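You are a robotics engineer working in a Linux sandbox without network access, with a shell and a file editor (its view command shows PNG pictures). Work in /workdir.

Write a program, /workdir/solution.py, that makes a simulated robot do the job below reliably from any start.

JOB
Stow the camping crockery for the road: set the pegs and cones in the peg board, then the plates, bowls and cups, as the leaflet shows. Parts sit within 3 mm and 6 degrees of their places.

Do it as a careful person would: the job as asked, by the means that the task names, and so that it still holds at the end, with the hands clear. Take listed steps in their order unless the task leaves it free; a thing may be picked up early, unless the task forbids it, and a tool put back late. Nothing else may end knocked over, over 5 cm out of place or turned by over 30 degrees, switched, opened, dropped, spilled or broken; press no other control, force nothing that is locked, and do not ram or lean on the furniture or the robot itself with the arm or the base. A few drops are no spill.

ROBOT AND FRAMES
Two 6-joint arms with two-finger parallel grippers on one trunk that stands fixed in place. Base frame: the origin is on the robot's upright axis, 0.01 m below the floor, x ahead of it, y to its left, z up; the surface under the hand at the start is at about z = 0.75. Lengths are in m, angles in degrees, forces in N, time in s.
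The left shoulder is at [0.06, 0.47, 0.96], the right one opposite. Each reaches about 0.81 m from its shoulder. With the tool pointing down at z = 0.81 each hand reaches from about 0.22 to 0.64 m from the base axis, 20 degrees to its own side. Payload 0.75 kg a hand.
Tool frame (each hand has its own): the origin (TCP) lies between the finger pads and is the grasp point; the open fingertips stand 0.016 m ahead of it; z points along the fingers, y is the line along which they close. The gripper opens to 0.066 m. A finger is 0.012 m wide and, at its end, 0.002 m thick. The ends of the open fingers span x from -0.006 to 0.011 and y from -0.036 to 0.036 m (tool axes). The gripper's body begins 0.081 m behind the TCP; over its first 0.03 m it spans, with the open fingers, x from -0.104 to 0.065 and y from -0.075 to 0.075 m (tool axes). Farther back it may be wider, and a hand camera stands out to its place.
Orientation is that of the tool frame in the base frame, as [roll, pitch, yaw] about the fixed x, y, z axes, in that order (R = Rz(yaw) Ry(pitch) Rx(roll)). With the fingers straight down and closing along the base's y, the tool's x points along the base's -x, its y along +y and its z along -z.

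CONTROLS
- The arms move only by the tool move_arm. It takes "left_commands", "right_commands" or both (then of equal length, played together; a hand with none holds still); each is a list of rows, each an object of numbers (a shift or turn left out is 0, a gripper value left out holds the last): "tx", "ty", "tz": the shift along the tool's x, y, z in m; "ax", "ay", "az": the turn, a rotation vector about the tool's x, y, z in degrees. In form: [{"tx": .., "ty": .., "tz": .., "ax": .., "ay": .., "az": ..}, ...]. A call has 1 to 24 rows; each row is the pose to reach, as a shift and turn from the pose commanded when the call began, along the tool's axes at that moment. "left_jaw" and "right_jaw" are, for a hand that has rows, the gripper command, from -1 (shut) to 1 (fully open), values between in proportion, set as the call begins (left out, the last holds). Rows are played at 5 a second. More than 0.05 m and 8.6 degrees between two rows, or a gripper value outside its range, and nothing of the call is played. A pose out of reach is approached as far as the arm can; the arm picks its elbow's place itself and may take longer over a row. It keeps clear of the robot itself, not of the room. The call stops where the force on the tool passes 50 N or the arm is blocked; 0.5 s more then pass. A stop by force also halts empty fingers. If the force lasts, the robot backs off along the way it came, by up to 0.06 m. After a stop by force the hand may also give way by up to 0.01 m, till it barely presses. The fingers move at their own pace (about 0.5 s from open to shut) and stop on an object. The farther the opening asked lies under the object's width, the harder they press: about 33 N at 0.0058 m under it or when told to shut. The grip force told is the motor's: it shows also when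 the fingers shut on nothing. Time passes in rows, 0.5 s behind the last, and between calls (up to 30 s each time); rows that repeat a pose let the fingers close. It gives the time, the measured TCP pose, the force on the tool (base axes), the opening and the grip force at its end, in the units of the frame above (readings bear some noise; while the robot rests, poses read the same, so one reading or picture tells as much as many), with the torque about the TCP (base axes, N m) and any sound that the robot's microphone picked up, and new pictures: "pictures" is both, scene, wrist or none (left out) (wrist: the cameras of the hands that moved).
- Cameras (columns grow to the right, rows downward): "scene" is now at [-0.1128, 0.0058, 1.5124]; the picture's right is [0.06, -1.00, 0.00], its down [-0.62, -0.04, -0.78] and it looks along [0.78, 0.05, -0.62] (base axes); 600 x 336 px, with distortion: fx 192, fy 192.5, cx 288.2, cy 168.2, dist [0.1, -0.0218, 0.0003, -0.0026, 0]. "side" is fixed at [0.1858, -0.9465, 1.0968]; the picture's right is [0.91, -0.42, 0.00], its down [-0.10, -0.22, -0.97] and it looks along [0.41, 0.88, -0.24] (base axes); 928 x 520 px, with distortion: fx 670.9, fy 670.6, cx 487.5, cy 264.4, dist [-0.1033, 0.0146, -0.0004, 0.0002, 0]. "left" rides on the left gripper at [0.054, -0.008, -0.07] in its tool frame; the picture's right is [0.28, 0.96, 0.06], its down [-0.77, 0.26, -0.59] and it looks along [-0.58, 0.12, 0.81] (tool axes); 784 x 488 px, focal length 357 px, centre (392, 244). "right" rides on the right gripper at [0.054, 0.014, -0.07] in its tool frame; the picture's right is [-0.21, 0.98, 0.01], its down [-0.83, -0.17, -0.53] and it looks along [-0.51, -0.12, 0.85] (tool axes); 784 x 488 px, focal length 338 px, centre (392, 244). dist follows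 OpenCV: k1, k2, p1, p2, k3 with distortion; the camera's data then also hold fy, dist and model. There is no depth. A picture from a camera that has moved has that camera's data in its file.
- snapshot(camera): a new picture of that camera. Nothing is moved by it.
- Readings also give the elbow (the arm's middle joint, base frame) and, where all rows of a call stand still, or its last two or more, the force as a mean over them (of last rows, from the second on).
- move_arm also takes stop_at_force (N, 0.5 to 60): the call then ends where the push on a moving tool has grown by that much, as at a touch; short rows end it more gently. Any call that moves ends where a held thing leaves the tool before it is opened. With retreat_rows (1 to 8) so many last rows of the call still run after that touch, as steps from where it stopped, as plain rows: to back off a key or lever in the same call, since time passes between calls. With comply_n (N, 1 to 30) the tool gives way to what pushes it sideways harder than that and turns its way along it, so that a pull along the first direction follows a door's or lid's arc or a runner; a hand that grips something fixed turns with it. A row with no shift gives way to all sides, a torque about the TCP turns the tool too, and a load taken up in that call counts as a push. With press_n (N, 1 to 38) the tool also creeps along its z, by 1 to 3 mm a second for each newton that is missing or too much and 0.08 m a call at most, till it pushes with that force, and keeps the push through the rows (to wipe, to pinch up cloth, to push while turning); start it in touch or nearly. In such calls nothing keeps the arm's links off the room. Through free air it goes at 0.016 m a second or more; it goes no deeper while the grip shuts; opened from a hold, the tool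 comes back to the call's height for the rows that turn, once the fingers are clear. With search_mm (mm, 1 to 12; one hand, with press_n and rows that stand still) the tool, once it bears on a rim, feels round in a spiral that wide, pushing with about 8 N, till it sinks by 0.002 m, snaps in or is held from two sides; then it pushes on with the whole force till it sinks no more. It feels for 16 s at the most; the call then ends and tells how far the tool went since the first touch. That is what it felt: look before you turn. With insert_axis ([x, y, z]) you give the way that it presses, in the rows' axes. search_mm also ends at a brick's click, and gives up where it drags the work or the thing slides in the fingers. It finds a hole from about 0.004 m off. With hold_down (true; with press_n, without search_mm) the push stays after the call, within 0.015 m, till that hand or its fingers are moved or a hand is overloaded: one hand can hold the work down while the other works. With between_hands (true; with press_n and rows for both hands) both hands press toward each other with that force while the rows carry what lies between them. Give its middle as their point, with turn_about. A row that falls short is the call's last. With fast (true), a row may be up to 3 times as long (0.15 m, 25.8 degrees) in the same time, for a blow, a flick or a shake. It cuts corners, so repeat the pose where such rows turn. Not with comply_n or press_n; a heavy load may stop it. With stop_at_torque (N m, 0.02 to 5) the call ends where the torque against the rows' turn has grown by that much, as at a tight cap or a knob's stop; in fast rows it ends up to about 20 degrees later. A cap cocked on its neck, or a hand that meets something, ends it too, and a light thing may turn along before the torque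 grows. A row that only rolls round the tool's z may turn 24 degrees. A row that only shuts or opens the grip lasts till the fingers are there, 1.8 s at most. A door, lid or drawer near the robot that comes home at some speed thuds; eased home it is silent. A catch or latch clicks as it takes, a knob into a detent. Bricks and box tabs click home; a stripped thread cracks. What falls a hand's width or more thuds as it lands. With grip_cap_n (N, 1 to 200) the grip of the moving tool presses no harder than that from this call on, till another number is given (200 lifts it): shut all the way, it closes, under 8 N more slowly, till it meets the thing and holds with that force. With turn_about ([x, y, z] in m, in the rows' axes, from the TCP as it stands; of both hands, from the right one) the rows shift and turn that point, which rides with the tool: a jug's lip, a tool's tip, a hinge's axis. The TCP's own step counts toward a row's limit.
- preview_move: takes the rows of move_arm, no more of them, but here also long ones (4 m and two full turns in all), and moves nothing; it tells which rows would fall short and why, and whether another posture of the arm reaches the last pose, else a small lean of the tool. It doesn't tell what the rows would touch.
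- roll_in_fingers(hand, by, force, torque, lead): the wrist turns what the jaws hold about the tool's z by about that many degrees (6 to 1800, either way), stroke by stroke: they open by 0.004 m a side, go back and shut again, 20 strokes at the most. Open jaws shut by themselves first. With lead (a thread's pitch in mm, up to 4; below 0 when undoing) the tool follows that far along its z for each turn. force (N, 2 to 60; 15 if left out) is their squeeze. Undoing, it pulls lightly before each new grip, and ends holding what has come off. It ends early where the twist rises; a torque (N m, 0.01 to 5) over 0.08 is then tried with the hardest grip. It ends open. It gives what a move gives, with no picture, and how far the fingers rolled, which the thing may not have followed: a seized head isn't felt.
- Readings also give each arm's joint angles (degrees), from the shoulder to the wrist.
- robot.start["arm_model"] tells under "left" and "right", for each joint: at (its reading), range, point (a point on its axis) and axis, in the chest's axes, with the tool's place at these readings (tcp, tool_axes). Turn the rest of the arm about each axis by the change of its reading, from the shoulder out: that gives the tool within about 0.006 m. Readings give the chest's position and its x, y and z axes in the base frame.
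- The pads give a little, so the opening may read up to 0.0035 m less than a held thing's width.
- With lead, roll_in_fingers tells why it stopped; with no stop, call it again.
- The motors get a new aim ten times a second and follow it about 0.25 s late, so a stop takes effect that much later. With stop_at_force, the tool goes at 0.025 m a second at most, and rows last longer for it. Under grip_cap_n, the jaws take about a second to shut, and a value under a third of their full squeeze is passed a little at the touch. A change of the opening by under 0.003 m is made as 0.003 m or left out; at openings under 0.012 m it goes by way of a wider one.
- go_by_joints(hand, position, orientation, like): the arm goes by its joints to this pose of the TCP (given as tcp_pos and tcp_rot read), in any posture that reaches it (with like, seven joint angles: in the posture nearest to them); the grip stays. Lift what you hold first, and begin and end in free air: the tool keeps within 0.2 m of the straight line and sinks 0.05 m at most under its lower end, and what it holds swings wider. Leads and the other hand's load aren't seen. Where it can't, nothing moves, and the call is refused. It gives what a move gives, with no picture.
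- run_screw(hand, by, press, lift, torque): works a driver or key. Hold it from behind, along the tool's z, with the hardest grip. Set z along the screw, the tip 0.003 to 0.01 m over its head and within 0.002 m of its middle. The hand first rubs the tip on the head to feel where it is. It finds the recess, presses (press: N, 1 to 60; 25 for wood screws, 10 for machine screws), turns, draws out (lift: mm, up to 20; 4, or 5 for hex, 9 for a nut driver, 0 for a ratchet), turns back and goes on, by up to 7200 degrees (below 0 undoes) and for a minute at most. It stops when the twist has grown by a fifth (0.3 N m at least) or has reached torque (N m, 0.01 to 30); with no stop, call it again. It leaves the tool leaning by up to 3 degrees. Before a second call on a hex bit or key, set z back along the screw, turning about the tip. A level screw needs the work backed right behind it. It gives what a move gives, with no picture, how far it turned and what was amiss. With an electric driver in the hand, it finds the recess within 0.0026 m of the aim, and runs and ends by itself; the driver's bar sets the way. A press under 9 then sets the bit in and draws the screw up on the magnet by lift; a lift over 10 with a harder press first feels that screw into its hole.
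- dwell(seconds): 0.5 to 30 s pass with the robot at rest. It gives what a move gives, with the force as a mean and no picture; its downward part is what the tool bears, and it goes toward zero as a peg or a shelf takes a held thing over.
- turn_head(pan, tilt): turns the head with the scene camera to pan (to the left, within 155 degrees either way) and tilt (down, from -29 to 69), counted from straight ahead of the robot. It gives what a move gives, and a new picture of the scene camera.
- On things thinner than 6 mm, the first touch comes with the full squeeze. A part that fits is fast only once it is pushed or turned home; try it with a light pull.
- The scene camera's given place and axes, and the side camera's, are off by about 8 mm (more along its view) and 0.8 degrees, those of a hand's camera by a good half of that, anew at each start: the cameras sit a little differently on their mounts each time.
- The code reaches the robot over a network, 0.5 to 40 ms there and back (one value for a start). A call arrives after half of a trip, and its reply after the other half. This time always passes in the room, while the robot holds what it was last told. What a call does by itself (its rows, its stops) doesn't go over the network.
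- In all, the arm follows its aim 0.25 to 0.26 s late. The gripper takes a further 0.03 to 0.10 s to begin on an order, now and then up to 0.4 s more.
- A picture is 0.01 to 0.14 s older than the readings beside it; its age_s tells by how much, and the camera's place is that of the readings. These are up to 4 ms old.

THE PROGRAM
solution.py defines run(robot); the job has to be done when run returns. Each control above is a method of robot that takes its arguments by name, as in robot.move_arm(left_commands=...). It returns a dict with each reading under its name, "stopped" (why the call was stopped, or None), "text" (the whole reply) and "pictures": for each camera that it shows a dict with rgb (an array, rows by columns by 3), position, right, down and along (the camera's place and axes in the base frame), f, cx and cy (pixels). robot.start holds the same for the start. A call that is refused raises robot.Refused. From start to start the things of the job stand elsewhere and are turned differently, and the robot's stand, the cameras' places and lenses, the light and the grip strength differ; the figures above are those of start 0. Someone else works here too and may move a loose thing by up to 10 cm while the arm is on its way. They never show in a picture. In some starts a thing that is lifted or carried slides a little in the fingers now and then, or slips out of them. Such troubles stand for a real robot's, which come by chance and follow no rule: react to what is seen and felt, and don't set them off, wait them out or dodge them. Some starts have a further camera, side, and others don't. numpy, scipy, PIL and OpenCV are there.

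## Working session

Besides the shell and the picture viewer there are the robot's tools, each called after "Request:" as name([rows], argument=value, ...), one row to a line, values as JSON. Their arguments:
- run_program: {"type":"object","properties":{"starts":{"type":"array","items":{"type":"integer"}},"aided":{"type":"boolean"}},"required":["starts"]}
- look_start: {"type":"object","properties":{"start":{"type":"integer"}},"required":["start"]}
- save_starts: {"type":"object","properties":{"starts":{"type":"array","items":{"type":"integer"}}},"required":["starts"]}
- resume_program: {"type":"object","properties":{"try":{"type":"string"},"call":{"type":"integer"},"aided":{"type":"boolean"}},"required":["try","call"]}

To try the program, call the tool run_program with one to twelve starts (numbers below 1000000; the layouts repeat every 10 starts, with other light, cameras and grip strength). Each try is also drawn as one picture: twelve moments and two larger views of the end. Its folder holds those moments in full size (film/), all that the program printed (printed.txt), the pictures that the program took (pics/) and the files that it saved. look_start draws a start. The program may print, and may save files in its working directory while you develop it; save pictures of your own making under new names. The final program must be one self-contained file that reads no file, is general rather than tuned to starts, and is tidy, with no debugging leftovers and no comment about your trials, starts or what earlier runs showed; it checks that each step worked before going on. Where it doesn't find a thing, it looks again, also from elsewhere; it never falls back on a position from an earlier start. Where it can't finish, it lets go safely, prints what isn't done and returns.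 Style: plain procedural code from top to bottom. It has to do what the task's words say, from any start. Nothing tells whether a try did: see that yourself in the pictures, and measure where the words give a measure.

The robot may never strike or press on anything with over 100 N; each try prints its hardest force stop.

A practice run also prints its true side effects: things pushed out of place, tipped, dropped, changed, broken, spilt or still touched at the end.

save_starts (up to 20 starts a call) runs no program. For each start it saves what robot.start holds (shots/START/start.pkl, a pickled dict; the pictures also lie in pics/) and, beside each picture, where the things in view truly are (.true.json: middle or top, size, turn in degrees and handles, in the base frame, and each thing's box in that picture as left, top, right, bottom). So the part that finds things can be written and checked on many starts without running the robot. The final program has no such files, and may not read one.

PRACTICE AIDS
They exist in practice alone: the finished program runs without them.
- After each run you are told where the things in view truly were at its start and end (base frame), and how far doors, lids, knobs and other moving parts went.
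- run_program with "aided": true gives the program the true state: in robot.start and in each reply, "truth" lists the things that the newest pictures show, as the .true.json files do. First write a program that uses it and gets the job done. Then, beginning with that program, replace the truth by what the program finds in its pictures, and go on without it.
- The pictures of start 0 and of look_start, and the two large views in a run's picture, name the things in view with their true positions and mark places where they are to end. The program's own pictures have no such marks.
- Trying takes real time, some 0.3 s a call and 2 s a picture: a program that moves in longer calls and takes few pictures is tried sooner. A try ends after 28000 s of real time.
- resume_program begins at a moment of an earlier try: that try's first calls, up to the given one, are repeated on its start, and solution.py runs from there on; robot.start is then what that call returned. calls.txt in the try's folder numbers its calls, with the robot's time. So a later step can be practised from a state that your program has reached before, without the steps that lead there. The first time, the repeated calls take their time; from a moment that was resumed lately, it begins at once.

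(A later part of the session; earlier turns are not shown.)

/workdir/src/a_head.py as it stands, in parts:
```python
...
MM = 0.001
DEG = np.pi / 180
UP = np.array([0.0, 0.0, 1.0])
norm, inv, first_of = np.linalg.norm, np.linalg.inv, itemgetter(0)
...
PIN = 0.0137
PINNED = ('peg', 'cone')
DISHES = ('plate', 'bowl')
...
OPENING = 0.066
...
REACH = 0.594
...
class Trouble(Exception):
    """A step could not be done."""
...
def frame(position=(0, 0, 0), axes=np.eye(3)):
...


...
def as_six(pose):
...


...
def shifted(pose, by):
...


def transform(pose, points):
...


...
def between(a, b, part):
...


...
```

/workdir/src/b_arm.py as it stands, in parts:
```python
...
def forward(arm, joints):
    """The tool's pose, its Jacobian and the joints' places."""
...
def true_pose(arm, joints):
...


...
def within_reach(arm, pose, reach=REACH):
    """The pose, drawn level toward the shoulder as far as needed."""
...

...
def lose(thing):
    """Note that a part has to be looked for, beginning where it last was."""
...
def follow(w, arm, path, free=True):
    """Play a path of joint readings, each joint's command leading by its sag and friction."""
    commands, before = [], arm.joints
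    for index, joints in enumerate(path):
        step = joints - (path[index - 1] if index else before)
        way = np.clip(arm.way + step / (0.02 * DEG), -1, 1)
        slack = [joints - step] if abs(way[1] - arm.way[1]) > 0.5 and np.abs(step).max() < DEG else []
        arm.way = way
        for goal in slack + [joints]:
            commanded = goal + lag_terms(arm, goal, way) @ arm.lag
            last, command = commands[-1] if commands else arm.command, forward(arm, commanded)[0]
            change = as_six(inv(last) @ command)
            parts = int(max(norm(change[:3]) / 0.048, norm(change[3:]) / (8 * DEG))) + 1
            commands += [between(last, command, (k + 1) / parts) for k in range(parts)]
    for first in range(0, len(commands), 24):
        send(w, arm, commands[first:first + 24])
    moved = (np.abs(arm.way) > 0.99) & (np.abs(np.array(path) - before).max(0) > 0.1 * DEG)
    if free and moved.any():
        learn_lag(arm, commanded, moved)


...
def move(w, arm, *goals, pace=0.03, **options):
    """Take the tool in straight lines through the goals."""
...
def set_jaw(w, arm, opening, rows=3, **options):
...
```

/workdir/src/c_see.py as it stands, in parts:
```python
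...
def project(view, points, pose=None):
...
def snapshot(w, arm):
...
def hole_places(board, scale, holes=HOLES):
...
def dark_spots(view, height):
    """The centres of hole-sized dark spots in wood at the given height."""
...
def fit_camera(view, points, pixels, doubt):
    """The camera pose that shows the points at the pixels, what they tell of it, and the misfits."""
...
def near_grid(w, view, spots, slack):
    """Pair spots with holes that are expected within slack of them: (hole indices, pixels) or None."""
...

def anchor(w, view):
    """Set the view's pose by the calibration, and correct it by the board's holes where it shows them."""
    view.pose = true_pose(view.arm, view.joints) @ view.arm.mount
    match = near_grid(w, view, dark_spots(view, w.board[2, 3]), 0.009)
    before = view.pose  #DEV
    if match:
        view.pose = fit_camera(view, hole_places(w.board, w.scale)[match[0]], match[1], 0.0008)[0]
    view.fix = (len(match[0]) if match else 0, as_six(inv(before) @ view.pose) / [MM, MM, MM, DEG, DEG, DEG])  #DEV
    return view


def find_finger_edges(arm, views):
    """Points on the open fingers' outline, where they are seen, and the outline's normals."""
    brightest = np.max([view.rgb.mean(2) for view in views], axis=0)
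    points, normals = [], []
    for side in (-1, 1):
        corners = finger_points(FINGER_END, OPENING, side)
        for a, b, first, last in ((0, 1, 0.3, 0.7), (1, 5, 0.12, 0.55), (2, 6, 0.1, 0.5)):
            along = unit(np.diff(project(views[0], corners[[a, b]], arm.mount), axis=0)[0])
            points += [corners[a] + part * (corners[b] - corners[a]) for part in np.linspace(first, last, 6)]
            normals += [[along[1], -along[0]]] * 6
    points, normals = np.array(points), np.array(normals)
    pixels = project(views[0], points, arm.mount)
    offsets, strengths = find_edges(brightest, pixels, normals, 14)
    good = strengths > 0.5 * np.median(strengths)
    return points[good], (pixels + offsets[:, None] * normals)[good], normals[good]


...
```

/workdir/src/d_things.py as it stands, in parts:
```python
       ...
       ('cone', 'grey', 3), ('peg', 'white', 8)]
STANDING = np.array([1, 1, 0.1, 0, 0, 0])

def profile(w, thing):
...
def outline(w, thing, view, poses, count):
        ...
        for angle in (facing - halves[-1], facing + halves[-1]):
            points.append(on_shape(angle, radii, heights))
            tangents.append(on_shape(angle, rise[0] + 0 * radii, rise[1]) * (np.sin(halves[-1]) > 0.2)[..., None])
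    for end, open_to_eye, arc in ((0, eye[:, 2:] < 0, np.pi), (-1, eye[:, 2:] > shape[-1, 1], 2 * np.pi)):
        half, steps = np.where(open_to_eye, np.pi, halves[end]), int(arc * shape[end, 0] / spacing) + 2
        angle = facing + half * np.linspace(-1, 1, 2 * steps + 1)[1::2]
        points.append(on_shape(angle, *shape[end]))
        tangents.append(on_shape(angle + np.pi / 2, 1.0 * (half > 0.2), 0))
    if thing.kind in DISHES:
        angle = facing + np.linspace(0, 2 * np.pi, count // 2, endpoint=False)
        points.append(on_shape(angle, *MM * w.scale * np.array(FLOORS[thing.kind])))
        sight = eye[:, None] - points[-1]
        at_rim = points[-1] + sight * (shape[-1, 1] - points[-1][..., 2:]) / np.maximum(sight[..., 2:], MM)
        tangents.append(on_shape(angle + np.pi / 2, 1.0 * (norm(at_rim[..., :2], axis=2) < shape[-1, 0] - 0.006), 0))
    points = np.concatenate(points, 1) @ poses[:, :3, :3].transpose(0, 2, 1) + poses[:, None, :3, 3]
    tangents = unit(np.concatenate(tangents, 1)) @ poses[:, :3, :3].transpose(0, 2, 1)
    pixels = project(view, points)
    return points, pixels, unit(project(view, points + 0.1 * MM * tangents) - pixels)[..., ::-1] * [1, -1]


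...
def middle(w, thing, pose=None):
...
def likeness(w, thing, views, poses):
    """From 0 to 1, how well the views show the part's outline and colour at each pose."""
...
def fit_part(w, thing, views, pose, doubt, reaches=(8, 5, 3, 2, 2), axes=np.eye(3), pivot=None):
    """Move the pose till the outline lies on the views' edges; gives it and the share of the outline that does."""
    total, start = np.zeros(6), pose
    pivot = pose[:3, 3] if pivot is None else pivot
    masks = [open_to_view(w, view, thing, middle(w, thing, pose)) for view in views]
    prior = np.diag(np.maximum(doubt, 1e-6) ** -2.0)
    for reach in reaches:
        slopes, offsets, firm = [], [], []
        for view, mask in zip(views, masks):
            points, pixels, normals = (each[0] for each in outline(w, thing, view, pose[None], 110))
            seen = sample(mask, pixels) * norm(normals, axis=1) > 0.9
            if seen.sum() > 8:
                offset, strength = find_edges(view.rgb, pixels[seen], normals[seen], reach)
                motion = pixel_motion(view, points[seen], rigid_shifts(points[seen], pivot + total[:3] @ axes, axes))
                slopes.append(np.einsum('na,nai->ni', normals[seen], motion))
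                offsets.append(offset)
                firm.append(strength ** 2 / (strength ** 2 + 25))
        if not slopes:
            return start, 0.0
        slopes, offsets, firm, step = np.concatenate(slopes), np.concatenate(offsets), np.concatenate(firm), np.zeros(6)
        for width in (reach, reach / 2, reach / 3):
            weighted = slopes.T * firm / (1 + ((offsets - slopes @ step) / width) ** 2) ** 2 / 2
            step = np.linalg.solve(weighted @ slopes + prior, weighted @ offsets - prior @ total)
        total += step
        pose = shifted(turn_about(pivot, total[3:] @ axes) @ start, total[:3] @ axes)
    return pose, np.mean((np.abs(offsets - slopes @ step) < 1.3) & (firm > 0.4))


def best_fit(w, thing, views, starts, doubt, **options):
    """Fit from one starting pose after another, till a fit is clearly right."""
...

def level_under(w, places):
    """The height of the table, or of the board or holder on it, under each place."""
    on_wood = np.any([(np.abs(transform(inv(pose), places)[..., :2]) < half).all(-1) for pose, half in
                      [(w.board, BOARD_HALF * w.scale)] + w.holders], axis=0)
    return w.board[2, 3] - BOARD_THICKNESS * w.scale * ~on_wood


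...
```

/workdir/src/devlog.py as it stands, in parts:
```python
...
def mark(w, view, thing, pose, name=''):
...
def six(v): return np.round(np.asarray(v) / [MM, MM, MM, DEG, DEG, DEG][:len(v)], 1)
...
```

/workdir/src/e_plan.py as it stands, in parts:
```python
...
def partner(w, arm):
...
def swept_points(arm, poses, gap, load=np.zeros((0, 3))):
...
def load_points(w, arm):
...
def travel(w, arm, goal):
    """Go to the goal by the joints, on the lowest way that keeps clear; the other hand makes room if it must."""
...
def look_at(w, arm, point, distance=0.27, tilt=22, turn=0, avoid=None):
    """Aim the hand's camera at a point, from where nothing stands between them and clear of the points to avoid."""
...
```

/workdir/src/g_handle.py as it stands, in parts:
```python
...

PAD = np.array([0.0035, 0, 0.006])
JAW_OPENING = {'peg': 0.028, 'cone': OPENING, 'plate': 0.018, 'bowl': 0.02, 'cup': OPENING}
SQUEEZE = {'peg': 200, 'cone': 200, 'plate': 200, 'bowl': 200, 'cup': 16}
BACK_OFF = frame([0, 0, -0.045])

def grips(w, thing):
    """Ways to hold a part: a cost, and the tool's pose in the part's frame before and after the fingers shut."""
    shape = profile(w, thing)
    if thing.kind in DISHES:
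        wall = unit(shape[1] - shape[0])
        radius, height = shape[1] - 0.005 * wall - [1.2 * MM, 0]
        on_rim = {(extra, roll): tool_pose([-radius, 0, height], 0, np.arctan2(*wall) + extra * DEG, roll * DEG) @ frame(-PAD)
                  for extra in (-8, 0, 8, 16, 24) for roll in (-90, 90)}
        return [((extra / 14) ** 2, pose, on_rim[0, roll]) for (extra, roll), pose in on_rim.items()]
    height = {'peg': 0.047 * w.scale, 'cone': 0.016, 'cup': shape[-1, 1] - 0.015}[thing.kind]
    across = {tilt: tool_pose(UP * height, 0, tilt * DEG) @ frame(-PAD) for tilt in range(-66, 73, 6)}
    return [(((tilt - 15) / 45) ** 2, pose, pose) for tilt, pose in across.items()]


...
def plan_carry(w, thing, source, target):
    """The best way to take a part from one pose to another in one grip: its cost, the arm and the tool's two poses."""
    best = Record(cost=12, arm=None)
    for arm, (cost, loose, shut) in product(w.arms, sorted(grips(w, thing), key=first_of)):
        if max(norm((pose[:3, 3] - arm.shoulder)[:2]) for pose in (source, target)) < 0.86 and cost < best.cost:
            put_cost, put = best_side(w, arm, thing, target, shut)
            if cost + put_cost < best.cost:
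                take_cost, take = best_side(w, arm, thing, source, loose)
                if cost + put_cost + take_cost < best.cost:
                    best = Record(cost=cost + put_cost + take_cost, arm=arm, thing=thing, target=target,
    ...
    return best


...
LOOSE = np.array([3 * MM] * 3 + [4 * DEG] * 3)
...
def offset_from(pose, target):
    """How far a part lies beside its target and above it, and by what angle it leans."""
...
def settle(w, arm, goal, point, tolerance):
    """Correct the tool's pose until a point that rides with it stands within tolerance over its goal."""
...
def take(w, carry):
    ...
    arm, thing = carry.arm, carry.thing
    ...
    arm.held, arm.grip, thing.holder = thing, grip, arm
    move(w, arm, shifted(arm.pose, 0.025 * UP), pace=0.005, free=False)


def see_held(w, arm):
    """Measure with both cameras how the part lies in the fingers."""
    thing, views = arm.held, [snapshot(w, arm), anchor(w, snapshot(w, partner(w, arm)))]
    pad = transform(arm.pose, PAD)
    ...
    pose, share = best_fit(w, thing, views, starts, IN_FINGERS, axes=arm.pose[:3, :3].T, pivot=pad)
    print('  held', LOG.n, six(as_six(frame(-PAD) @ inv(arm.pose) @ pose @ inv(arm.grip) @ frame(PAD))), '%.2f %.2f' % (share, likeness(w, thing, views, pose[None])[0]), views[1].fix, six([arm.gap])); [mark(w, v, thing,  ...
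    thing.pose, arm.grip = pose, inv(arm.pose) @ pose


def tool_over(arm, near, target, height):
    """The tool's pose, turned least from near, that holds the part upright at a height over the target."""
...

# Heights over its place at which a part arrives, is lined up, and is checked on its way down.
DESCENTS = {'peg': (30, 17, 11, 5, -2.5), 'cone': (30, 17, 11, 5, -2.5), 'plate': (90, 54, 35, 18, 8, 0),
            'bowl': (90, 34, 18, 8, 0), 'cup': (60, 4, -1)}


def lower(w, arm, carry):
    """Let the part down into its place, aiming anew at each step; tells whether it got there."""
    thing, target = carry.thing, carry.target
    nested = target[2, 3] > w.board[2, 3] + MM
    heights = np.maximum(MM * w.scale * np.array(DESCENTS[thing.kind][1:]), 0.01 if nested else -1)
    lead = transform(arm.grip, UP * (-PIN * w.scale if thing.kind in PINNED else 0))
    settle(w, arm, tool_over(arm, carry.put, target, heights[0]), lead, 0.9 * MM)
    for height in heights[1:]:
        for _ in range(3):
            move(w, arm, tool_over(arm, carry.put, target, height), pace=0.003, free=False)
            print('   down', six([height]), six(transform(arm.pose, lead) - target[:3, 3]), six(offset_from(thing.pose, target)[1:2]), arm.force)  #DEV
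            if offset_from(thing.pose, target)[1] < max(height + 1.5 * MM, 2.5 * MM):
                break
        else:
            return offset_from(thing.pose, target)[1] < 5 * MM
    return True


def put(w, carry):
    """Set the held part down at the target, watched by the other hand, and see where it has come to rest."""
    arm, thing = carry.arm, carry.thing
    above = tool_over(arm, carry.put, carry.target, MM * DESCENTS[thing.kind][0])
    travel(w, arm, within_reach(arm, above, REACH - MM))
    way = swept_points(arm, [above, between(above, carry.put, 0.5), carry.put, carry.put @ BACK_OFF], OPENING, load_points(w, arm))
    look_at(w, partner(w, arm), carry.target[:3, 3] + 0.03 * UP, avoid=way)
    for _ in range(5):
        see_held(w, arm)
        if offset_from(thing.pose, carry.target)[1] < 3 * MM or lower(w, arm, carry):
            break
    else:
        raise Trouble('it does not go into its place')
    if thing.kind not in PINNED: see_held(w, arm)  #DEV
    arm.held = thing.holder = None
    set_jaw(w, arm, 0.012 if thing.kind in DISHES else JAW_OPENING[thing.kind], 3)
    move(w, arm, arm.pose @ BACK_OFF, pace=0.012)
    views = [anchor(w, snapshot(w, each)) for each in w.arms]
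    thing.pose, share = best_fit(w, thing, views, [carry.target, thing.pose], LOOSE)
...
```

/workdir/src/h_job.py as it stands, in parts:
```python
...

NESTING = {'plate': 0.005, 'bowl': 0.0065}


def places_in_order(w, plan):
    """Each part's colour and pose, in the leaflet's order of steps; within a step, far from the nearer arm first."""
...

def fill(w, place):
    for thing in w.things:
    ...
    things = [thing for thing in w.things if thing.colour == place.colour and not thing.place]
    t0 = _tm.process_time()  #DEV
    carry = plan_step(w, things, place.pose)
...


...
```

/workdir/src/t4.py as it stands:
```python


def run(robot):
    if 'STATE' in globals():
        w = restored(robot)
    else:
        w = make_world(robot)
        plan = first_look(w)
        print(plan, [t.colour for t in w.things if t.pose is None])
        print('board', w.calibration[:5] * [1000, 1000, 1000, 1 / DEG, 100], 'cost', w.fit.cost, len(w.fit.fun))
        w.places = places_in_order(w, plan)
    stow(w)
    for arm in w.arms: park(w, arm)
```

View /workdir/v/a.png

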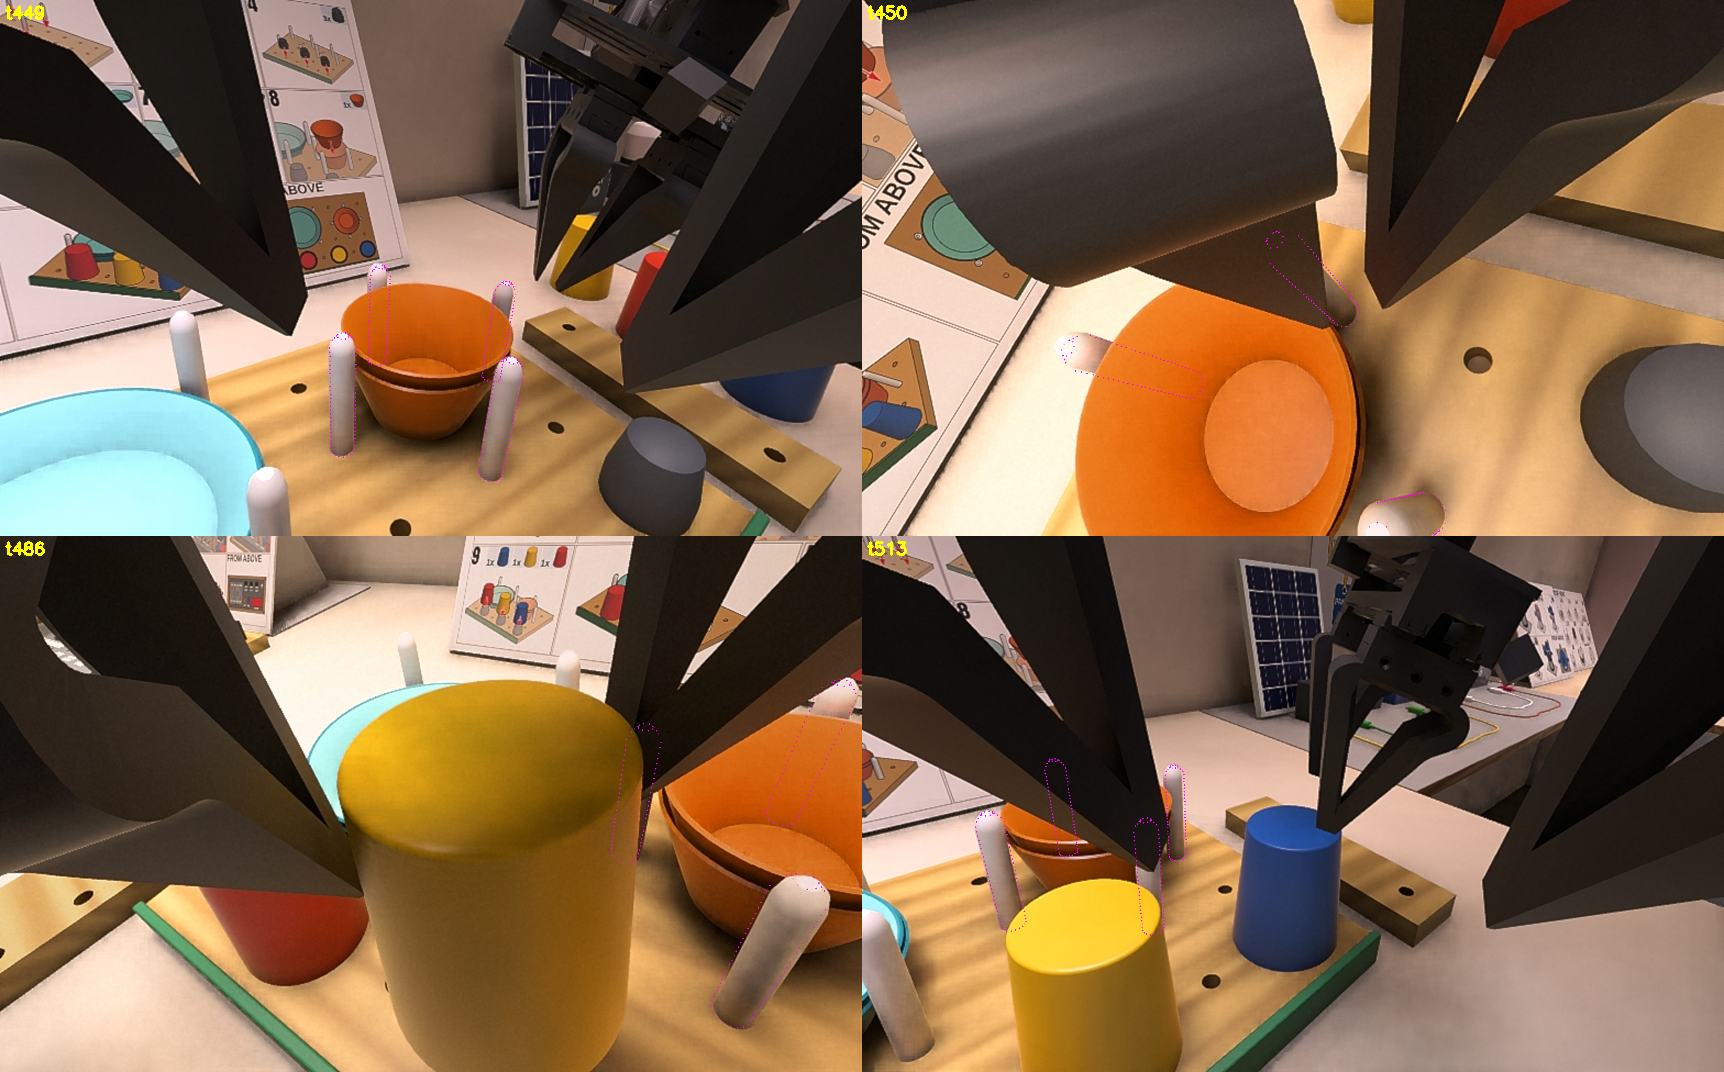

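```bash
cd /workdir && python3 - <<'E'
p='src/c_see.py'; s=open(p).read()
a=s.index("def anchor("); b=s.index("def find_finger_edges")
s=s[:a]+s[b:]
open(p,'w').write(s)

p='src/d_things.py'; s=open(p).read()
s=s.replace('''    if thing.kind in DISHES:
        angle = facing''','''    if thing.kind in DISHES:
        for under in [other for other in w.things if other.kind == thing.kind and other.place and other is not thing]:
            rim = under.pose[:3, 3] + UP * shape[-1, 1] - poses[:, None, :3, 3]
            apart = norm(rim[..., :2], axis=2, keepdims=True) > 0.012
            tangents = [tangent * (apart | (point[..., 2:] > rim[..., 2:])) for point, tangent in zip(points, tangents)]
        angle = facing''')
s=s.replace('''    return pose, np.mean((np.abs(offsets - slopes @ step) < 1.3) & (firm > 0.4))''','''    return pose, np.sum((np.abs(offsets - slopes @ step) < 1.3) & (firm > 0.4)) / max(len(firm), 24)''')
s=s.replace('''def level_under(''','''def anchor(w, view):
    """Set the view's pose by the calibration, and correct it by the holes, pegs and cones that it shows on the board."""
    view.pose = true_pose(view.arm, view.joints) @ view.arm.mount
    holes, spots = near_grid(w, view, dark_spots(view, w.board[2, 3]), 0.009) or ([], [])
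    points, pixels = list(hole_places(w.board, w.scale)[holes]), list(spots)
    for thing in w.things if len(holes) < 8 else []:
        if thing.place and thing.kind in PINNED:
            pose, share = fit_part(w, thing, [view], thing.place.pose, SLIDING * 1.5 * MM, (6, 3, 2))
            if share > 0.85:
                points.append(middle(w, thing, thing.place.pose))
                pixels.append(project(view, middle(w, thing, pose)))
    before = view.pose  #DEV
    if points:
        view.pose = fit_camera(view, np.array(points), np.array(pixels), 0.0008)[0]
    view.fix = '%d+%d %s' % (len(holes), len(points) - len(holes), six(as_six(inv(before) @ view.pose)))  #DEV
    return view


def level_under(''')
s=s.replace("STANDING = np.array([1, 1, 0.1, 0, 0, 0])","NESTING = {'plate': 0.007, 'bowl': 0.0102}\nSTANDING = np.array([1, 1, 0.1, 0, 0, 0])\nSLIDING = np.array([1, 1, 1, 0, 0, 0])")
open(p,'w').write(s)

p='src/g_handle.py'; s=open(p).read()
s=s.replace('''def grips(w, thing):
''','''def nested(w, pose):
    """Whether a dish at this pose sits in one that is stowed."""
    return any(other.place and other.kind in DISHES and norm(pose[:3, 3] - other.place.pose[:3, 3] - 0.014 * UP) < 0.011 for other in w.things)


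def grips(w, thing, source, target):
''')
s=s.replace('''        radius, height = shape[1] - 0.005 * wall - [1.2 * MM, 0]
''','''        depth = 0.01 + NESTING[thing.kind] if nested(w, source) else 0.0105 if nested(w, target) else 0.015
        radius, height = shape[1] - (depth + PAD[2] - TIP[2]) * wall - [1.8 * MM * (1 - nested(w, source)), 0]
''')
s=s.replace("PAD = np.array([0.0035, 0, 0.006])\n","PAD = np.array([0.0035, 0, 0.006])\nTIP = np.array([0.0035, 0, 0.0163])\n")
s=s.replace("sorted(grips(w, thing), key","sorted(grips(w, thing, source, target), key")
s=s.replace('''    move(w, arm, shifted(arm.pose, 0.025 * UP), pace=0.005, free=False)
''','')
s=s.replace("[snapshot(w, arm), anchor(w, snapshot(w, partner(w, arm)))]","[anchor(w, snapshot(w, each)) for each in w.arms]").replace("views[1].fix, six([arm.gap])","*[v.fix for v in views], six([arm.gap])")
a=s.index("# Heights over its place")
s=s[:a]+'''# Heights over its place at which a part arrives, is lined up, and is checked on its way down.
DESCENTS = {'peg': (30, 17, 11, 5, -2), 'cone': (30, 17, 11, 5, -2), 'plate': (90, 54, 35, 18, 8, 3, 0),
            'bowl': (90, 34, 18, 8, 3, 0), 'cup': (60, 15, 3, -1)}


def lower(w, arm, carry, lowest):
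    """Let the part down into its place, aiming anew at each step, till it is there or something holds it up."""
    thing, target = carry.thing, carry.target
    heights = np.unique(np.maximum(MM * w.scale * np.array(DESCENTS[thing.kind][1:]), lowest))[::-1]
    height = offset_from(thing.pose, target)[1]
    if thing.kind in PINNED and height > 6 * MM:
        height = heights[0]
    heights = heights[min(np.sum(heights > height + MM), len(heights) - 2):]
    lead = transform(arm.grip, -UP * PIN * w.scale) if thing.kind in PINNED else middle(w, thing, arm.grip)
    settle(w, arm, tool_over(arm, carry.put, target, heights[0]), lead, 0.9 * MM)
    for height in heights[1:]:
        for _ in range(3):
            move(w, arm, tool_over(arm, carry.put, target, height), pace=0.003, free=False)
            print('   down', six([height]), six(transform(arm.pose, lead) - target[:3, 3])[:2], six(offset_from(thing.pose, target)[1:2]), arm.force)  #DEV
            if offset_from(thing.pose, target)[1] < max(height, 0) + 2 * MM:
                break
        else:
            return


def put(w, carry):
    """Set the held part down at the target, watched by the other hand."""
    arm, thing, target, lowest = carry.arm, carry.thing, carry.target, -np.inf
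    if norm(thing.pose[:3, 3] - target[:3, 3]) > 0.008:
        move(w, arm, shifted(arm.pose, 0.025 * UP), pace=0.005, free=False)
        travel(w, arm, within_reach(arm, tool_over(arm, carry.put, target, MM * DESCENTS[thing.kind][0]), REACH - MM))
    way = [arm.pose, between(arm.pose, carry.put, 0.5), carry.put, carry.put @ BACK_OFF]
    look_at(w, partner(w, arm), target[:3, 3] + 0.03 * UP, avoid=swept_points(arm, way, OPENING, load_points(w, arm)))
    into_dish = nested(w, target) and not nested(w, thing.pose)
    for tolerance in MM * np.array([0.7, 0.7, 0.9, 1.1, 1.3, 1.6, 2, 4]):
        see_held(w, arm)
        if into_dish:
            rim = w.board[2, 3] + profile(w, thing)[-1, 1]
            lowest = rim + 1.5 * MM - target[2, 3] - transform(inv(arm.grip), TIP)[2]
        beside, above, _ = offset_from(thing.pose, target)
        print('  at', six(thing.pose[:3, 3] - target[:3, 3]), 'lean %.1f' % (_ / DEG), six([lowest]))  #DEV
        if above < 4 * MM if thing.kind in PINNED else beside < tolerance and above < max(lowest, 0) + 2.5 * MM:
            return
        lower(w, arm, carry, lowest)
    raise Trouble('it does not go into its place')


def let_go(w, arm):
    """Open the fingers, draw back, and see where the part has come to rest."""
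    thing = arm.held
    arm.held = thing.holder = None
    set_jaw(w, arm, 0.012 + arm.gap * (arm.gap > 0.005) if thing.kind in DISHES else JAW_OPENING[thing.kind], 3)
    move(w, arm, arm.pose @ BACK_OFF, pace=0.012)
    if thing.kind not in PINNED:
        look_at(w, arm, middle(w, thing), 0.23)
    views = [anchor(w, snapshot(w, each)) for each in w.arms]
    starts = [shifted(frame(thing.pose[:3, 3]), MM * np.array([x, y, z])) for x, y, z in product((0, -3, 3), (0, -3, 3), (-1, -5))]
    thing.pose, share = best_fit(w, thing, views, starts, LOOSE)
    print('  put', LOG.n, '%.2f %.2f' % (share, likeness(w, thing, views, thing.pose[None])[0]), *[v.fix for v in views]); [mark(w, v, thing, thing.pose) for v in views]  #DEV
    if share < 0.65:
        lose(thing)
        raise Trouble('it did not stay where it was put')
'''
open(p,'w').write(s)

p='src/h_job.py'; s=open(p).read()
s=s.replace("NESTING = {'plate': 0.005, 'bowl': 0.0065}\n\n\n","")
s=s.replace('''    put(w, carry)
    if carry.target is place.pose:
        carry.thing.place = place
''','''    put(w, carry)
    let_go(w, carry.arm)
    print('  REST', place.colour, six(carry.thing.pose[:3, 3] - carry.target[:3, 3]), 'lean %.1f' % (offset_from(carry.thing.pose, carry.target)[2] / DEG))  #DEV
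    if sits_well(carry.thing, place):
        carry.thing.place = place
''')
s=s.replace('''def fill(w, place):''','''def sits_well(thing, place):
    beside, above, lean = offset_from(thing.pose, place.pose)
    return np.hypot(beside, above / 1.5) < 1.9 * MM and lean < 4 * DEG


def fill(w, place):''')
s=s.replace('''    t0 = _tm''','''    things = [thing for thing in things if offset_from(thing.pose, place.pose)[0] < 0.02] or things
    t0 = _tm''')
open(p,'w').write(s)

p='src/b_arm.py'; s=open(p).read()
s=s.replace('''    commands, before = [], arm.joints
''','''    commands, before = [], arm.joints
    way0, n0 = arm.way, LOG.n  #DEV
''')
s=s.replace('''    moved = (np.abs(arm.way)''','''    _pk.dump((n0, LOG.n, arm.name, before, np.array(path), arm.joints, way0, arm.way, arm.lag, commanded, free, forward(arm, arm.joints)[1], bool(arm.held)), open('moves.pkl', 'ab'))  #DEV
    moved = (np.abs(arm.way)''')
open(p,'w').write(s)
E
./build.sh src/t4.py
```

```text
(no output)
```

Request:
run_program(starts=[1,7,9,11,12,17,19,3])

```text
start 1: the program ran to its end; ended at 689 s after 482 calls; force stops 0; side effects: crock peg6 is still touched; crock plate0 is still touched; crock plate1 is still touched; picture: runs/013_start1/film.png
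truly, at the start (base frame, m): 
truly, at the end (base frame, m): 

real time 782 cpu 50

start 7: the program ran to its end; ended at 763 s after 490 calls; force stops 1, the hardest at 54 N; side effects: crock plate1 is still touched; crock peg3 is still touched; picture: runs/013_start7/film.png
truly, at the start (base frame, m): 
truly, at the end (base frame, m): 

real time 948 cpu 51

start 9: the program ran to its end; ended at 501 s after 364 calls; force stops 0; side effects: crock cone0 is still touched; picture: runs/013_start9/film.png
truly, at the start (base frame, m): 
truly, at the end (base frame, m): 

real time 504 cpu 41

start 11: the program ran to its end; ended at 540 s after 381 calls; force stops 0; side effects: crock cone2 is still touched; picture: runs/013_start11/film.png
truly, at the start (base frame, m): 
truly, at the end (base frame, m): 

real time 518 cpu 41

start 12: the program ran to its end; ended at 652 s after 458 calls; force stops 0; side effects: crock plate0 is still touched; crock plate1 is still touched; picture: runs/013_start12/film.png
truly, at the start (base frame, m): 
truly, at the end (base frame, m): 

real time 684 cpu 47

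start 17: the program ran to its end; ended at 845 s after 584 calls; force stops 0; side effects: none; picture: runs/013_start17/film.png
truly, at the start (base frame, m): 
truly, at the end (base frame, m): 

real time 948 cpu 60

start 19: the program ran to its end; ended at 1035 s after 765 calls; force stops 0; side effects: none; picture: runs/013_start19/film.png
truly, at the start (base frame, m): 
truly, at the end (base frame, m): peg board middle [0.53, -0.074, 0.751], turned -98.0 degrees; crockery peg middle [0.629, 0.046, 0.785], turned -97.0 degrees; crockery peg middle [0.615, -0.059, 0.785], turned -112.0 degrees; crockery peg middle [0.511, -0.045, 0.785], turned -110.0 degrees; crockery peg middle [0.524, 0.06, 0.785], turned -99.0 degrees; crockery peg middle [0.601, -0.163, 0.785], turned -133.0 degrees; crockery peg middle [0.556, -0.104, 0.785], turned -122.0 degrees; crockery peg middle [0.541, -0.208, 0.785], turned -136.0 degrees; crockery peg middle [0.497, -0.149, 0.785], turned -124.0 degrees; cup cone middle [0.465, 0.014, 0.771], turned -86.0 degrees; camping cup middle [0.466, 0.014, 0.793], turned -35.0 degrees; cup cone middle [0.437, -0.195, 0.771], turned -122.0 degrees; camping cup middle [0.451, -0.091, 0.793], turned -89.0 degrees; cup cone middle [0.452, -0.09, 0.771], turned -75.0 degrees; camping cup middle [0.437, -0.193, 0.793], turned -85.0 degrees; camping plate middle [0.569, 0.001, 0.777], turned 51.0 degrees
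  REST red [0.  0.9 0.5] lean 0.1
real time 1186 cpu 71

start 3: the program ran to its end; ended at 31 s after 17 calls; force stops 0; side effects: none; picture: runs/013_start3/film.png
truly, at the start (base frame, m): peg board middle [0.551, 0.032, 0.759], turned -89.0 degrees; crockery peg middle [0.384, 0.283, 0.792], turned -84.0 degrees; crockery peg middle [0.388, 0.241, 0.792], turned -84.0 degrees; crockery peg middle [0.425, 0.287, 0.792], turned -84.0 degrees; crockery peg middle [0.43, 0.246, 0.792], turned -84.0 degrees; crockery peg middle [0.467, 0.292, 0.792], turned -84.0 degrees; crockery peg middle [0.471, 0.25, 0.792], turned -84.0 degrees; crockery peg middle [0.508, 0.296, 0.792], turned -84.0 degrees; crockery peg middle [0.513, 0.255, 0.792], turned -84.0 degrees; cup cone middle [0.461, -0.215, 0.778], turned -84.0 degrees; camping cup middle [0.636, -0.331, 0.782], turned -85.0 degrees; cup cone middle [0.53, -0.207, 0.778], turned -84.0 degrees; camping cup middle [0.333, -0.197, 0.782], turned -113.0 degrees; cup cone middle [0.6, -0.2, 0.778], turned -84.0 degrees; camping cup middle [0.545, -0.318, 0.782], turned -99.0 degrees; camping plate middle [0.397, 0.41, 0.761], turned -102.0 degrees
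truly, at the end (base frame, m): peg board middle [0.551, 0.032, 0.759], turned -89.0 degrees; crockery peg middle [0.384, 0.283, 0.792], turned -84.0 degrees; crockery peg middle [0.388, 0.241, 0.792], turned -84.0 degrees; crockery peg middle [0.425, 0.287, 0.792], turned -84.0 degrees; crockery peg middle [0.43, 0.246, 0.792], turned -84.0 degrees; crockery peg middle [0.467, 0.292, 0.792], turned -84.0 degrees; crockery peg middle [0.471, 0.25, 0.792], turned -84.0 degrees; crockery peg middle [0.508, 0.296, 0.792], turned -84.0 degrees; crockery peg middle [0.513, 0.255, 0.792], turned -84.0 degrees; cup cone middle [0.461, -0.215, 0.778], turned -84.0 degrees; camping cup middle [0.636, -0.331, 0.782], turned -85.0 degrees; cup cone middle [0.53, -0.207, 0.778], turned -84.0 degrees; camping cup middle [0.333, -0.197, 0.782], turned -113.0 degrees; cup cone middle [0.6, -0.2, 0.778], turned -84.0 degrees; camping cup middle [0.545, -0.318, 0.782], turned -99.0 degrees; camping plate middle [0.397, 0.41, 0.761], turned -102.0 degrees

real time 19 cpu 1
```

```bash
cd /workdir && cat > summ.sh <<'E'
#!/bin/bash
# usage: summ.sh 013 : troubles and rests of crockery
for d in runs/$1_start*; do echo "=== $d"; grep -e TROUBLE -e STOP -e SOUND -e 'Error' -e 'Trouble:' -e again -e cannot -e 'REST [^wg]' -e REFUSED -e 'no match' $d/out.txt | grep -v raise | sed 's/  */ /g' | cut -c1-${2:-200}; done
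E
chmod +x summ.sh; ./summ.sh 013
```

```text
=== runs/013_start1
no match left 17
no match left 2
 REST teal [0.3 0.3 0.6] lean 0.0
 REST teal [-6. 4.4 1.3] lean 3.0
TROUBLE 482 it does not go into its place
<run_path>.Trouble: it does not go into its place
SystemError: still held
=== runs/013_start11
no match left 5
no match right 19
no match right 5
TROUBLE 381 it does not go into its place
<run_path>.Trouble: it does not go into its place
SystemError: still held
=== runs/013_start12
no match left 7
 REST teal [0.8 0.1 0.7] lean 0.1
 REST teal [3.3 4.6 1.1] lean 2.9
TROUBLE 458 it does not go into its place
<run_path>.Trouble: it does not go into its place
SystemError: still held
=== runs/013_start17
no match right 4
 REST teal [0.2 0.5 0.7] lean 1.0
 REST teal [-1. 1.4 0. ] lean 1.1
 REST orange [-1.1 0.1 0.8] lean 0.1
 REST orange [-2.6 -1. -0.3] lean 0.1
 REST orange [-0.7 -0.1 -0.8] lean 0.0
TROUBLE 577 it did not stay where it was put
 again 584 [ 72.1 -124.8 13. ] 0.11 0.30 False
 again 584 [ 29.8 -44. 13.2] 0.10 0.32 False
 find_again(w, thing)
 File "solution.py", line 1249, in find_again
SystemError: not found
=== runs/013_start19
no match left 7
no match right 3
 REST teal [-0.5 -0.4 0.6] lean 0.2
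 REST teal [ 4.3 -0.4 -1.1] lean 0.0
 REST teal [-0.4 0.4 -0.6] lean 0.2
 REST orange [-0.7 -2.3 0.8] lean 0.1
 REST orange [-0.5 -1.4 0.8] lean 0.1
 REST orange [-1.2 -3.6 -0.2] lean 0.2
 REST orange [-0.6 -2.6 -0.3] lean 0.1
 REST orange [ 0.3 -1.4 -0.4] lean 0.2
 REST yellow [ 0.6 -0.2 0.4] lean 0.1
 REST blue [-0.5 -0.4 0.4] lean 0.2
 REST red [0. 0.9 0.5] lean 0.1
=== runs/013_start3
no match left 16
no match left 11
no match left 16
no match left 18
no match left 4
no match left 5
no match left 0
<run_path>.Trouble: the peg board was not found
=== runs/013_start7
no match left 4
TROUBLE 390 it is not where it was
STOP 399 stopped in row 6 (left hand): the force on the tool passed its limit at 54 N (the readings are from after the stop); the commanded pose is now the measured one [65.9] [485.1 105.2 776.3] 589.
TROUBLE 399 stopped in row 6 (left hand): the force on the tool passed its limit at 54 N (the readings are from after the stop); the commanded pose is now the measured one
 again 407 [38.3 64. -0.1] 0.61 0.96 False
TROUBLE 490 it does not go into its place
<run_path>.Trouble: it does not go into its place
SystemError: still held
=== runs/013_start9
no match left 22
no match left 10
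TROUBLE 364 it does not go into its place
<run_path>.Trouble: it does not go into its place
SystemError: still held
```

```bash
cd /workdir && cat > part.sh <<'E'
#!/bin/bash
# usage: part.sh 013_start1 from to : lines between the checkpoints
awk -v a=$2 -v b=${3:-99999} '/^CHECKPOINT/{n=$2} n>=a&&n<b' runs/$1/out.txt | grep -v -e '^CHECKPOINT' -e '^  File' -e '^    [a-z~^]' -e '^     ' -e '^$' | sed 's/  */ /g; s/\[ /[/g' | awk '/^ settle/{s=$0; sub(/ settle /,"",s); printf "s%s", s; next} /^ down/{s=$0; sub(/ down /,"",s); sub(/ \[[^\[]*$/,"",s); printf " d%s", s; next} {printf "\n%s", substr($0,1,150)}'; echo
E
chmod +x part.sh; for s in 9 11; do n=$(grep CHECKPOINT runs/013_start$s/out.txt | tail -1 | cut -d' ' -f2); ./part.sh 013_start$s $n | head -12; done;  n=$(grep CHECKPOINT runs/013_start1/out.txt | tail -2 | head -1| cut -d' ' -f2); ./part.sh 013_start1 $n | head -24
```

```text
CARRY 289 grey (1, 0) right direct cost 0.1 from [404.3 -277.5 760.1] tilt 24 cpu 0.6
 before grip 292 [0.4 0. 0.2 0. -0.2 0. ] 1.00 0.65s[-0.8 1.4 2.6]s[-0.2 0.7 1.8]
 shut 295 [40.3] 32.9 [1.9 1.2 2.6 0.3 -0.5 -0. ]
 held 302 [1.6 0. -1.4 -0.2 -3.6 0.1] 0.57 0.38 5+2 [-2.3 -0.9 -1. -0. -0.2 -0.4] 0+0 [-0. 0. 0. 0. -0. 0.] [40.3]
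 at [-2.8 -0.5 27.6] lean 3.4 [-inf]s[-2.2 0.1 11.4]s[-1.2 -0.2 -0.7]s[1. 1.1 0.1]s[0. -0.4 -0. ] d[10.5] [1.2 -0.3] [14.9] d[10.5] [2.3 1.4] [14.8] d[10.5] [1.8 0.7] [14.9]
 held 310 [0.7 0.3 0.1 -0.4 0.6 0.3] 0.57 0.22 4+1 [-2.4 -0.3 -1. 0. -0.5 -0.3] 0+1 [0.1 -0.7 0.2 0.1 0. 0. ] [40.3]
 at [0.8 0.4 14.6] lean 0.5 [-inf]s[0.8 0.4 -1.7]s[0.4 -1.1 -0.9]s[-0.4 -1.6 0.1]s[0.1 0.7 -1.5] d[10.5] [0.8 1.4] [14.6] d[10.5] [0.8 1.5] [14.7] d[10.5] [0.9 1.5] [14.6]
 held 318 [-0.1 -0.1 0.3 0.1 -0.2 -0.1] 0.58 0.24 4+2 [-2.3 -0.1 -0.9 0.1 -0.4 -0.3] 0+1 [0. -0.6 0.2 0.1 0. 0. ] [40.3]
 at [1.1 1.5 14.4] lean 0.6 [-inf]s[1.2 1.6 -1.9]s[1.6 1.4 2. ]s[0.4 0.1 -0.2] d[10.5] [0.6 1.7] [14.5] d[10.5] [0.6 1.4] [14.5] d[10.5] [1.1 2.1] [14.4]
 held 325 [0.3 0.1 -0.2 0.1 -1.1 -0. ] 0.56 0.28 4+1 [-2.5 -0.2 -0.9 0. -0.5 -0.4] 0+1 [0. -0.8 0.2 0.1 0. 0. ] [40.3]
 at [0.9 2. 14.5] lean 1.7 [-inf]s[1.2 2.2 -1.8]s[-2. -0.6 -1.7]s[-1.4 -0.2 -1.6]s[-1.4 -0.4 -1.6] d[10.5] [0.8 1.4] [14.4] d[10.5] [0.9 1.4] [14.4] d[10.5] [1.7 2.3] [14.5]

CARRY 293 grey (1, 0) right direct cost 0.0 from [519.3 -288.8 764.3] tilt 24 cpu 0.7
 before grip 296 [-0. -0.1 -0.1 -0. -0.2 -0. ] 0.95 0.59s[-0.8 -0.3 -0.6]
 shut 298 [44.9] 28.8 [0.9 1.3 0.3 0.2 -0.2 0.3]
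 held 311 [5. 0.5 -2.5 -0.1 3. -0. ] 0.56 0.39 10+0 [-4.4 -0.4 -1. 0. 0.2 -0.4] 3+3 [-1.3 -2. -4.6 0.3 0.5 -0.4] [44.9]
 at [-73.7 -101.4 49.4] lean 3.2 [-inf]s[-74.1 -102.1 31.5]s[9.1 -7.9 3. ]s[9.5 -6.1 2.6]s[9.4 -5.8 2.1] d[11.6] [9.1 -5.9] [19.9] d[11.6] [8.3 -6.2] [19.5] d[11.6] [8.4 -6.7] [19.6]
 held 320 [-2.1 1.3 0.6 0.8 -2.2 0.7] 0.55 0.22 3+2 [-1. -0.7 -0.4 0.1 -0.2 -0.4] 0+1 [1.8 -0.4 0.1 0.1 0.2 -0. ] [44.9]
 at [8.8 -3.6 19.8] lean 2.4 [-inf]s[9.3 -3.3 1.9]s[5.1 -9.9 1.7]s[5.5 -10.1 2. ]s[7.6 -7.1 1.9] d[11.6] [7.6 -7.1] [19.9] d[11.6] [7.6 -7.1] [19.9] d[11.6] [7.6 -7.1] [19.9]
 held 329 [0.7 -0.3 0.1 -1.8 1.4 0.8] 0.49 0.16 5+2 [-1.7 -0.6 -0.2 0.1 -0.1 -0.5] 0+0 [0. 0. -0. -0. 0. 0.] [44.9]
 at [6.6 -7.5 19.6] lean 1.8 [-inf]s[6.2 -7.8 1.7]s[10. -10.7 4. ]s[7.4 -12.5 3.4]s[7.4 -12.5 3.4] d[11.6] [7.6 -11.7] [21.2] d[11.6] [6.5 -13.5] [21.2] d[11.6] [7.1 -13.4] [22.3]
 held 338 [0.3 -0.3 0.6 -1.6 -0.2 0.6] 0.47 0.16 4+2 [-1.8 -0.6 -0.9 0.1 -0.1 -0.5] 0+0 [0. -0. -0. 0. 0. -0.] [44.9]
 at [7. -12.8 21.7] lean 1.5 [-inf]s[6.7 -13. 3.8]s[9.3 -17.6 5.8]s[9.6 -17.7 7.2]s[9.6 -17.7 7.2] d[11.6] [9.4 -17. ] [25.1] d[11.6] [9.1 -17.8] [25.8] d[11.6] [10.7 -18.6] [28.8]

CARRY 373 teal (1, 2) left direct cost 0.8 from [501.1 329.3 746. ] tilt 31 cpu 0.1
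 before grip 377 [-0.4 -3.8 -1.4 -0. 0.2 0. ] 1.00 0.38s[2.6 0.2 3.1]s[1.7 0.4 1.2]s[-0.5 0.2 -0.4]
 shut 381 [2.3] 21.3 [-0.3 0.2 -0.3 -0.3 0.1 0.2]
 held 387 [0.3 1. -1. -1.2 -1. 0.3] 0.88 0.47 0+2 [0.3 0.6 0.6 -0.2 0.1 -0.3] 0+6 [1.1 0.5 -0.1 0.1 -0. -0.2] [2.2]
 at [-3.5 1.8 86.8] lean 2.0 [3.5]s[-3.3 1.4 29.9]s[-0.8 0.2 -1.4]s[-0.3 1.3 -1.5]s[-1. 0.8 -1. ] d[36.9] [-0.9 -0.1] [34.9] d[19.] [-0.6 -0. ] [17.7] d[8.4] [-0.9 -0. ] [7.6] d[3.5] [-0.5 -0.6] [4.1]
 held 397 [-0.1 0.1 -0.1 -0.1 -0.4 -0. ] 0.88 0.51 0+0 [-0. 0. 0. 0. 0. 0.] 0+6 [1. 0.3 0.1 0. -0. -0.1] [2.2]
 at [-0.4 -0.1 4. ] lean 0.2 [3.5]
 put 404 0.98 0.59 2+9 [-0.4 -0.1 -0.8 -0.1 0.2 0.1] 0+6 [1. 0.3 0.1 0. -0. -0.1]
 REST teal [-6. 4.4 1.3] lean 3.0
CARRY 404 teal (1, 2) left direct cost 1.1 from [534.8 32.9 773.7] tilt 28 cpu 0.4
 before grip 408 [0.2 -1.5 -0.5 0. 0.2 0. ] 0.95 0.31s[-0.2 -0.5 0.9]
 shut 410 [6.1] 21.1 [1.4 -0.2 1.2 -0.3 0.1 0.1]
 held 413 [0.5 1.2 -0.8 2.4 -1.1 0.5] 0.89 0.46 0+0 [0. -0. 0. 0. 0. 0.] 0+6 [0.9 0. 0.4 -0.1 0. -0.1] [6.1]
 at [-4.1 3.5 4.4] lean 1.3 [-inf]s[-4.1 3.1 1.2]s[8.7 -0.5 6. ]s[8.6 -0.5 5.7]s[3.7 1.2 1.4] d[0.] [2.8 1.4] [4.6] d[0.] [2.5 1.4] [4.3] d[0.] [2.3 1.6] [4.3]
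 held 422 [-1.1 3.3 5.3 -0.5 -2.4 -0.6] 0.40 0.06 0+0 [0. 0. 0. 0. -0. 0.] 0+0 [-0. 0. 0. 0. 0. 0.] [10.3]
 at [6.2 2.1 -2.5] lean 2.4 [-inf]s[5.7 2. -5.6]s[1. 3.5 -1.8]s[1.2 3.2 -0.4]s[2.4 3. -0. ] d[0.] [3.2 2.5] [2.4] d[0.] [3.3 3.1] [0.1]
 held 430 [0.4 -2.8 -4.6 0.2 -11.4 0.2] 0.37 0.10 0+0 [0. 0. 0. -0. -0. 0.] 0+0 [-0. 0. 0. 0. 0. 0.] [8.9]
 at [14.4 3.5 7.1] lean 10.1 [-inf]s[12. 3.5 3.7]s[5.6 4.3 5.3]s[4.4 4.2 4.5]s[5. 1.9 4.5] d[0.] [3.8 0.4] [6.8] d[0.] [3.5 0. ] [6.8] d[0.] [3.3 -0.2] [6.9]
 held 439 [0.6 -0.3 0.2 -0.1 -0.7 0.6] 0.35 0.07 0+0 [0. 0. 0. -0. 0. -0.] 0+0 [-0. 0. 0. 0. 0. 0.] [8.6]
 at [2.9 -0.7 7.1] lean 1.6 [-inf]s[2.6 -0.6 3.9]s[-0.1 -1.3 3.9]s[0.2 -1.6 3.9]s[-0.9 -1.7 3.8] d[0.] [-0.8 -2.6] [7.4] d[0.] [-0.8 -2.7] [7.4] d[0.] [-0.9 -2.8] [7.4]
 held 448 [-0.9 -1.8 -4.7 1.9 -2.6 -1.5] 0.42 0.24 0+0 [-0. 0. 0. 0. 0. 0.] 0+0 [-0. 0. 0. 0. 0. 0.] [8.2]
 at [5.3 -2.2 13.9] lean 2.5 [-inf]s[4.9 -1.8 5.4]s[1.3 -1.9 4.1]s[0.8 -1.6 3.9]s[1. -1.9 3.7] d[3.2] [2.7 -2.6] [11.5] d[3.2] [1.6 -2.4] [11.6] d[3.2] [1.9 -2.7] [11.7]
 held 457 [-0. 0.4 -0.3 1.5 -2.1 0.2] 0.44 0.26 0+0 [0. 0. 0. 0. 0. 0.] 0+0 [0. 0. -0. 0. 0. 0.] [7.4]
```

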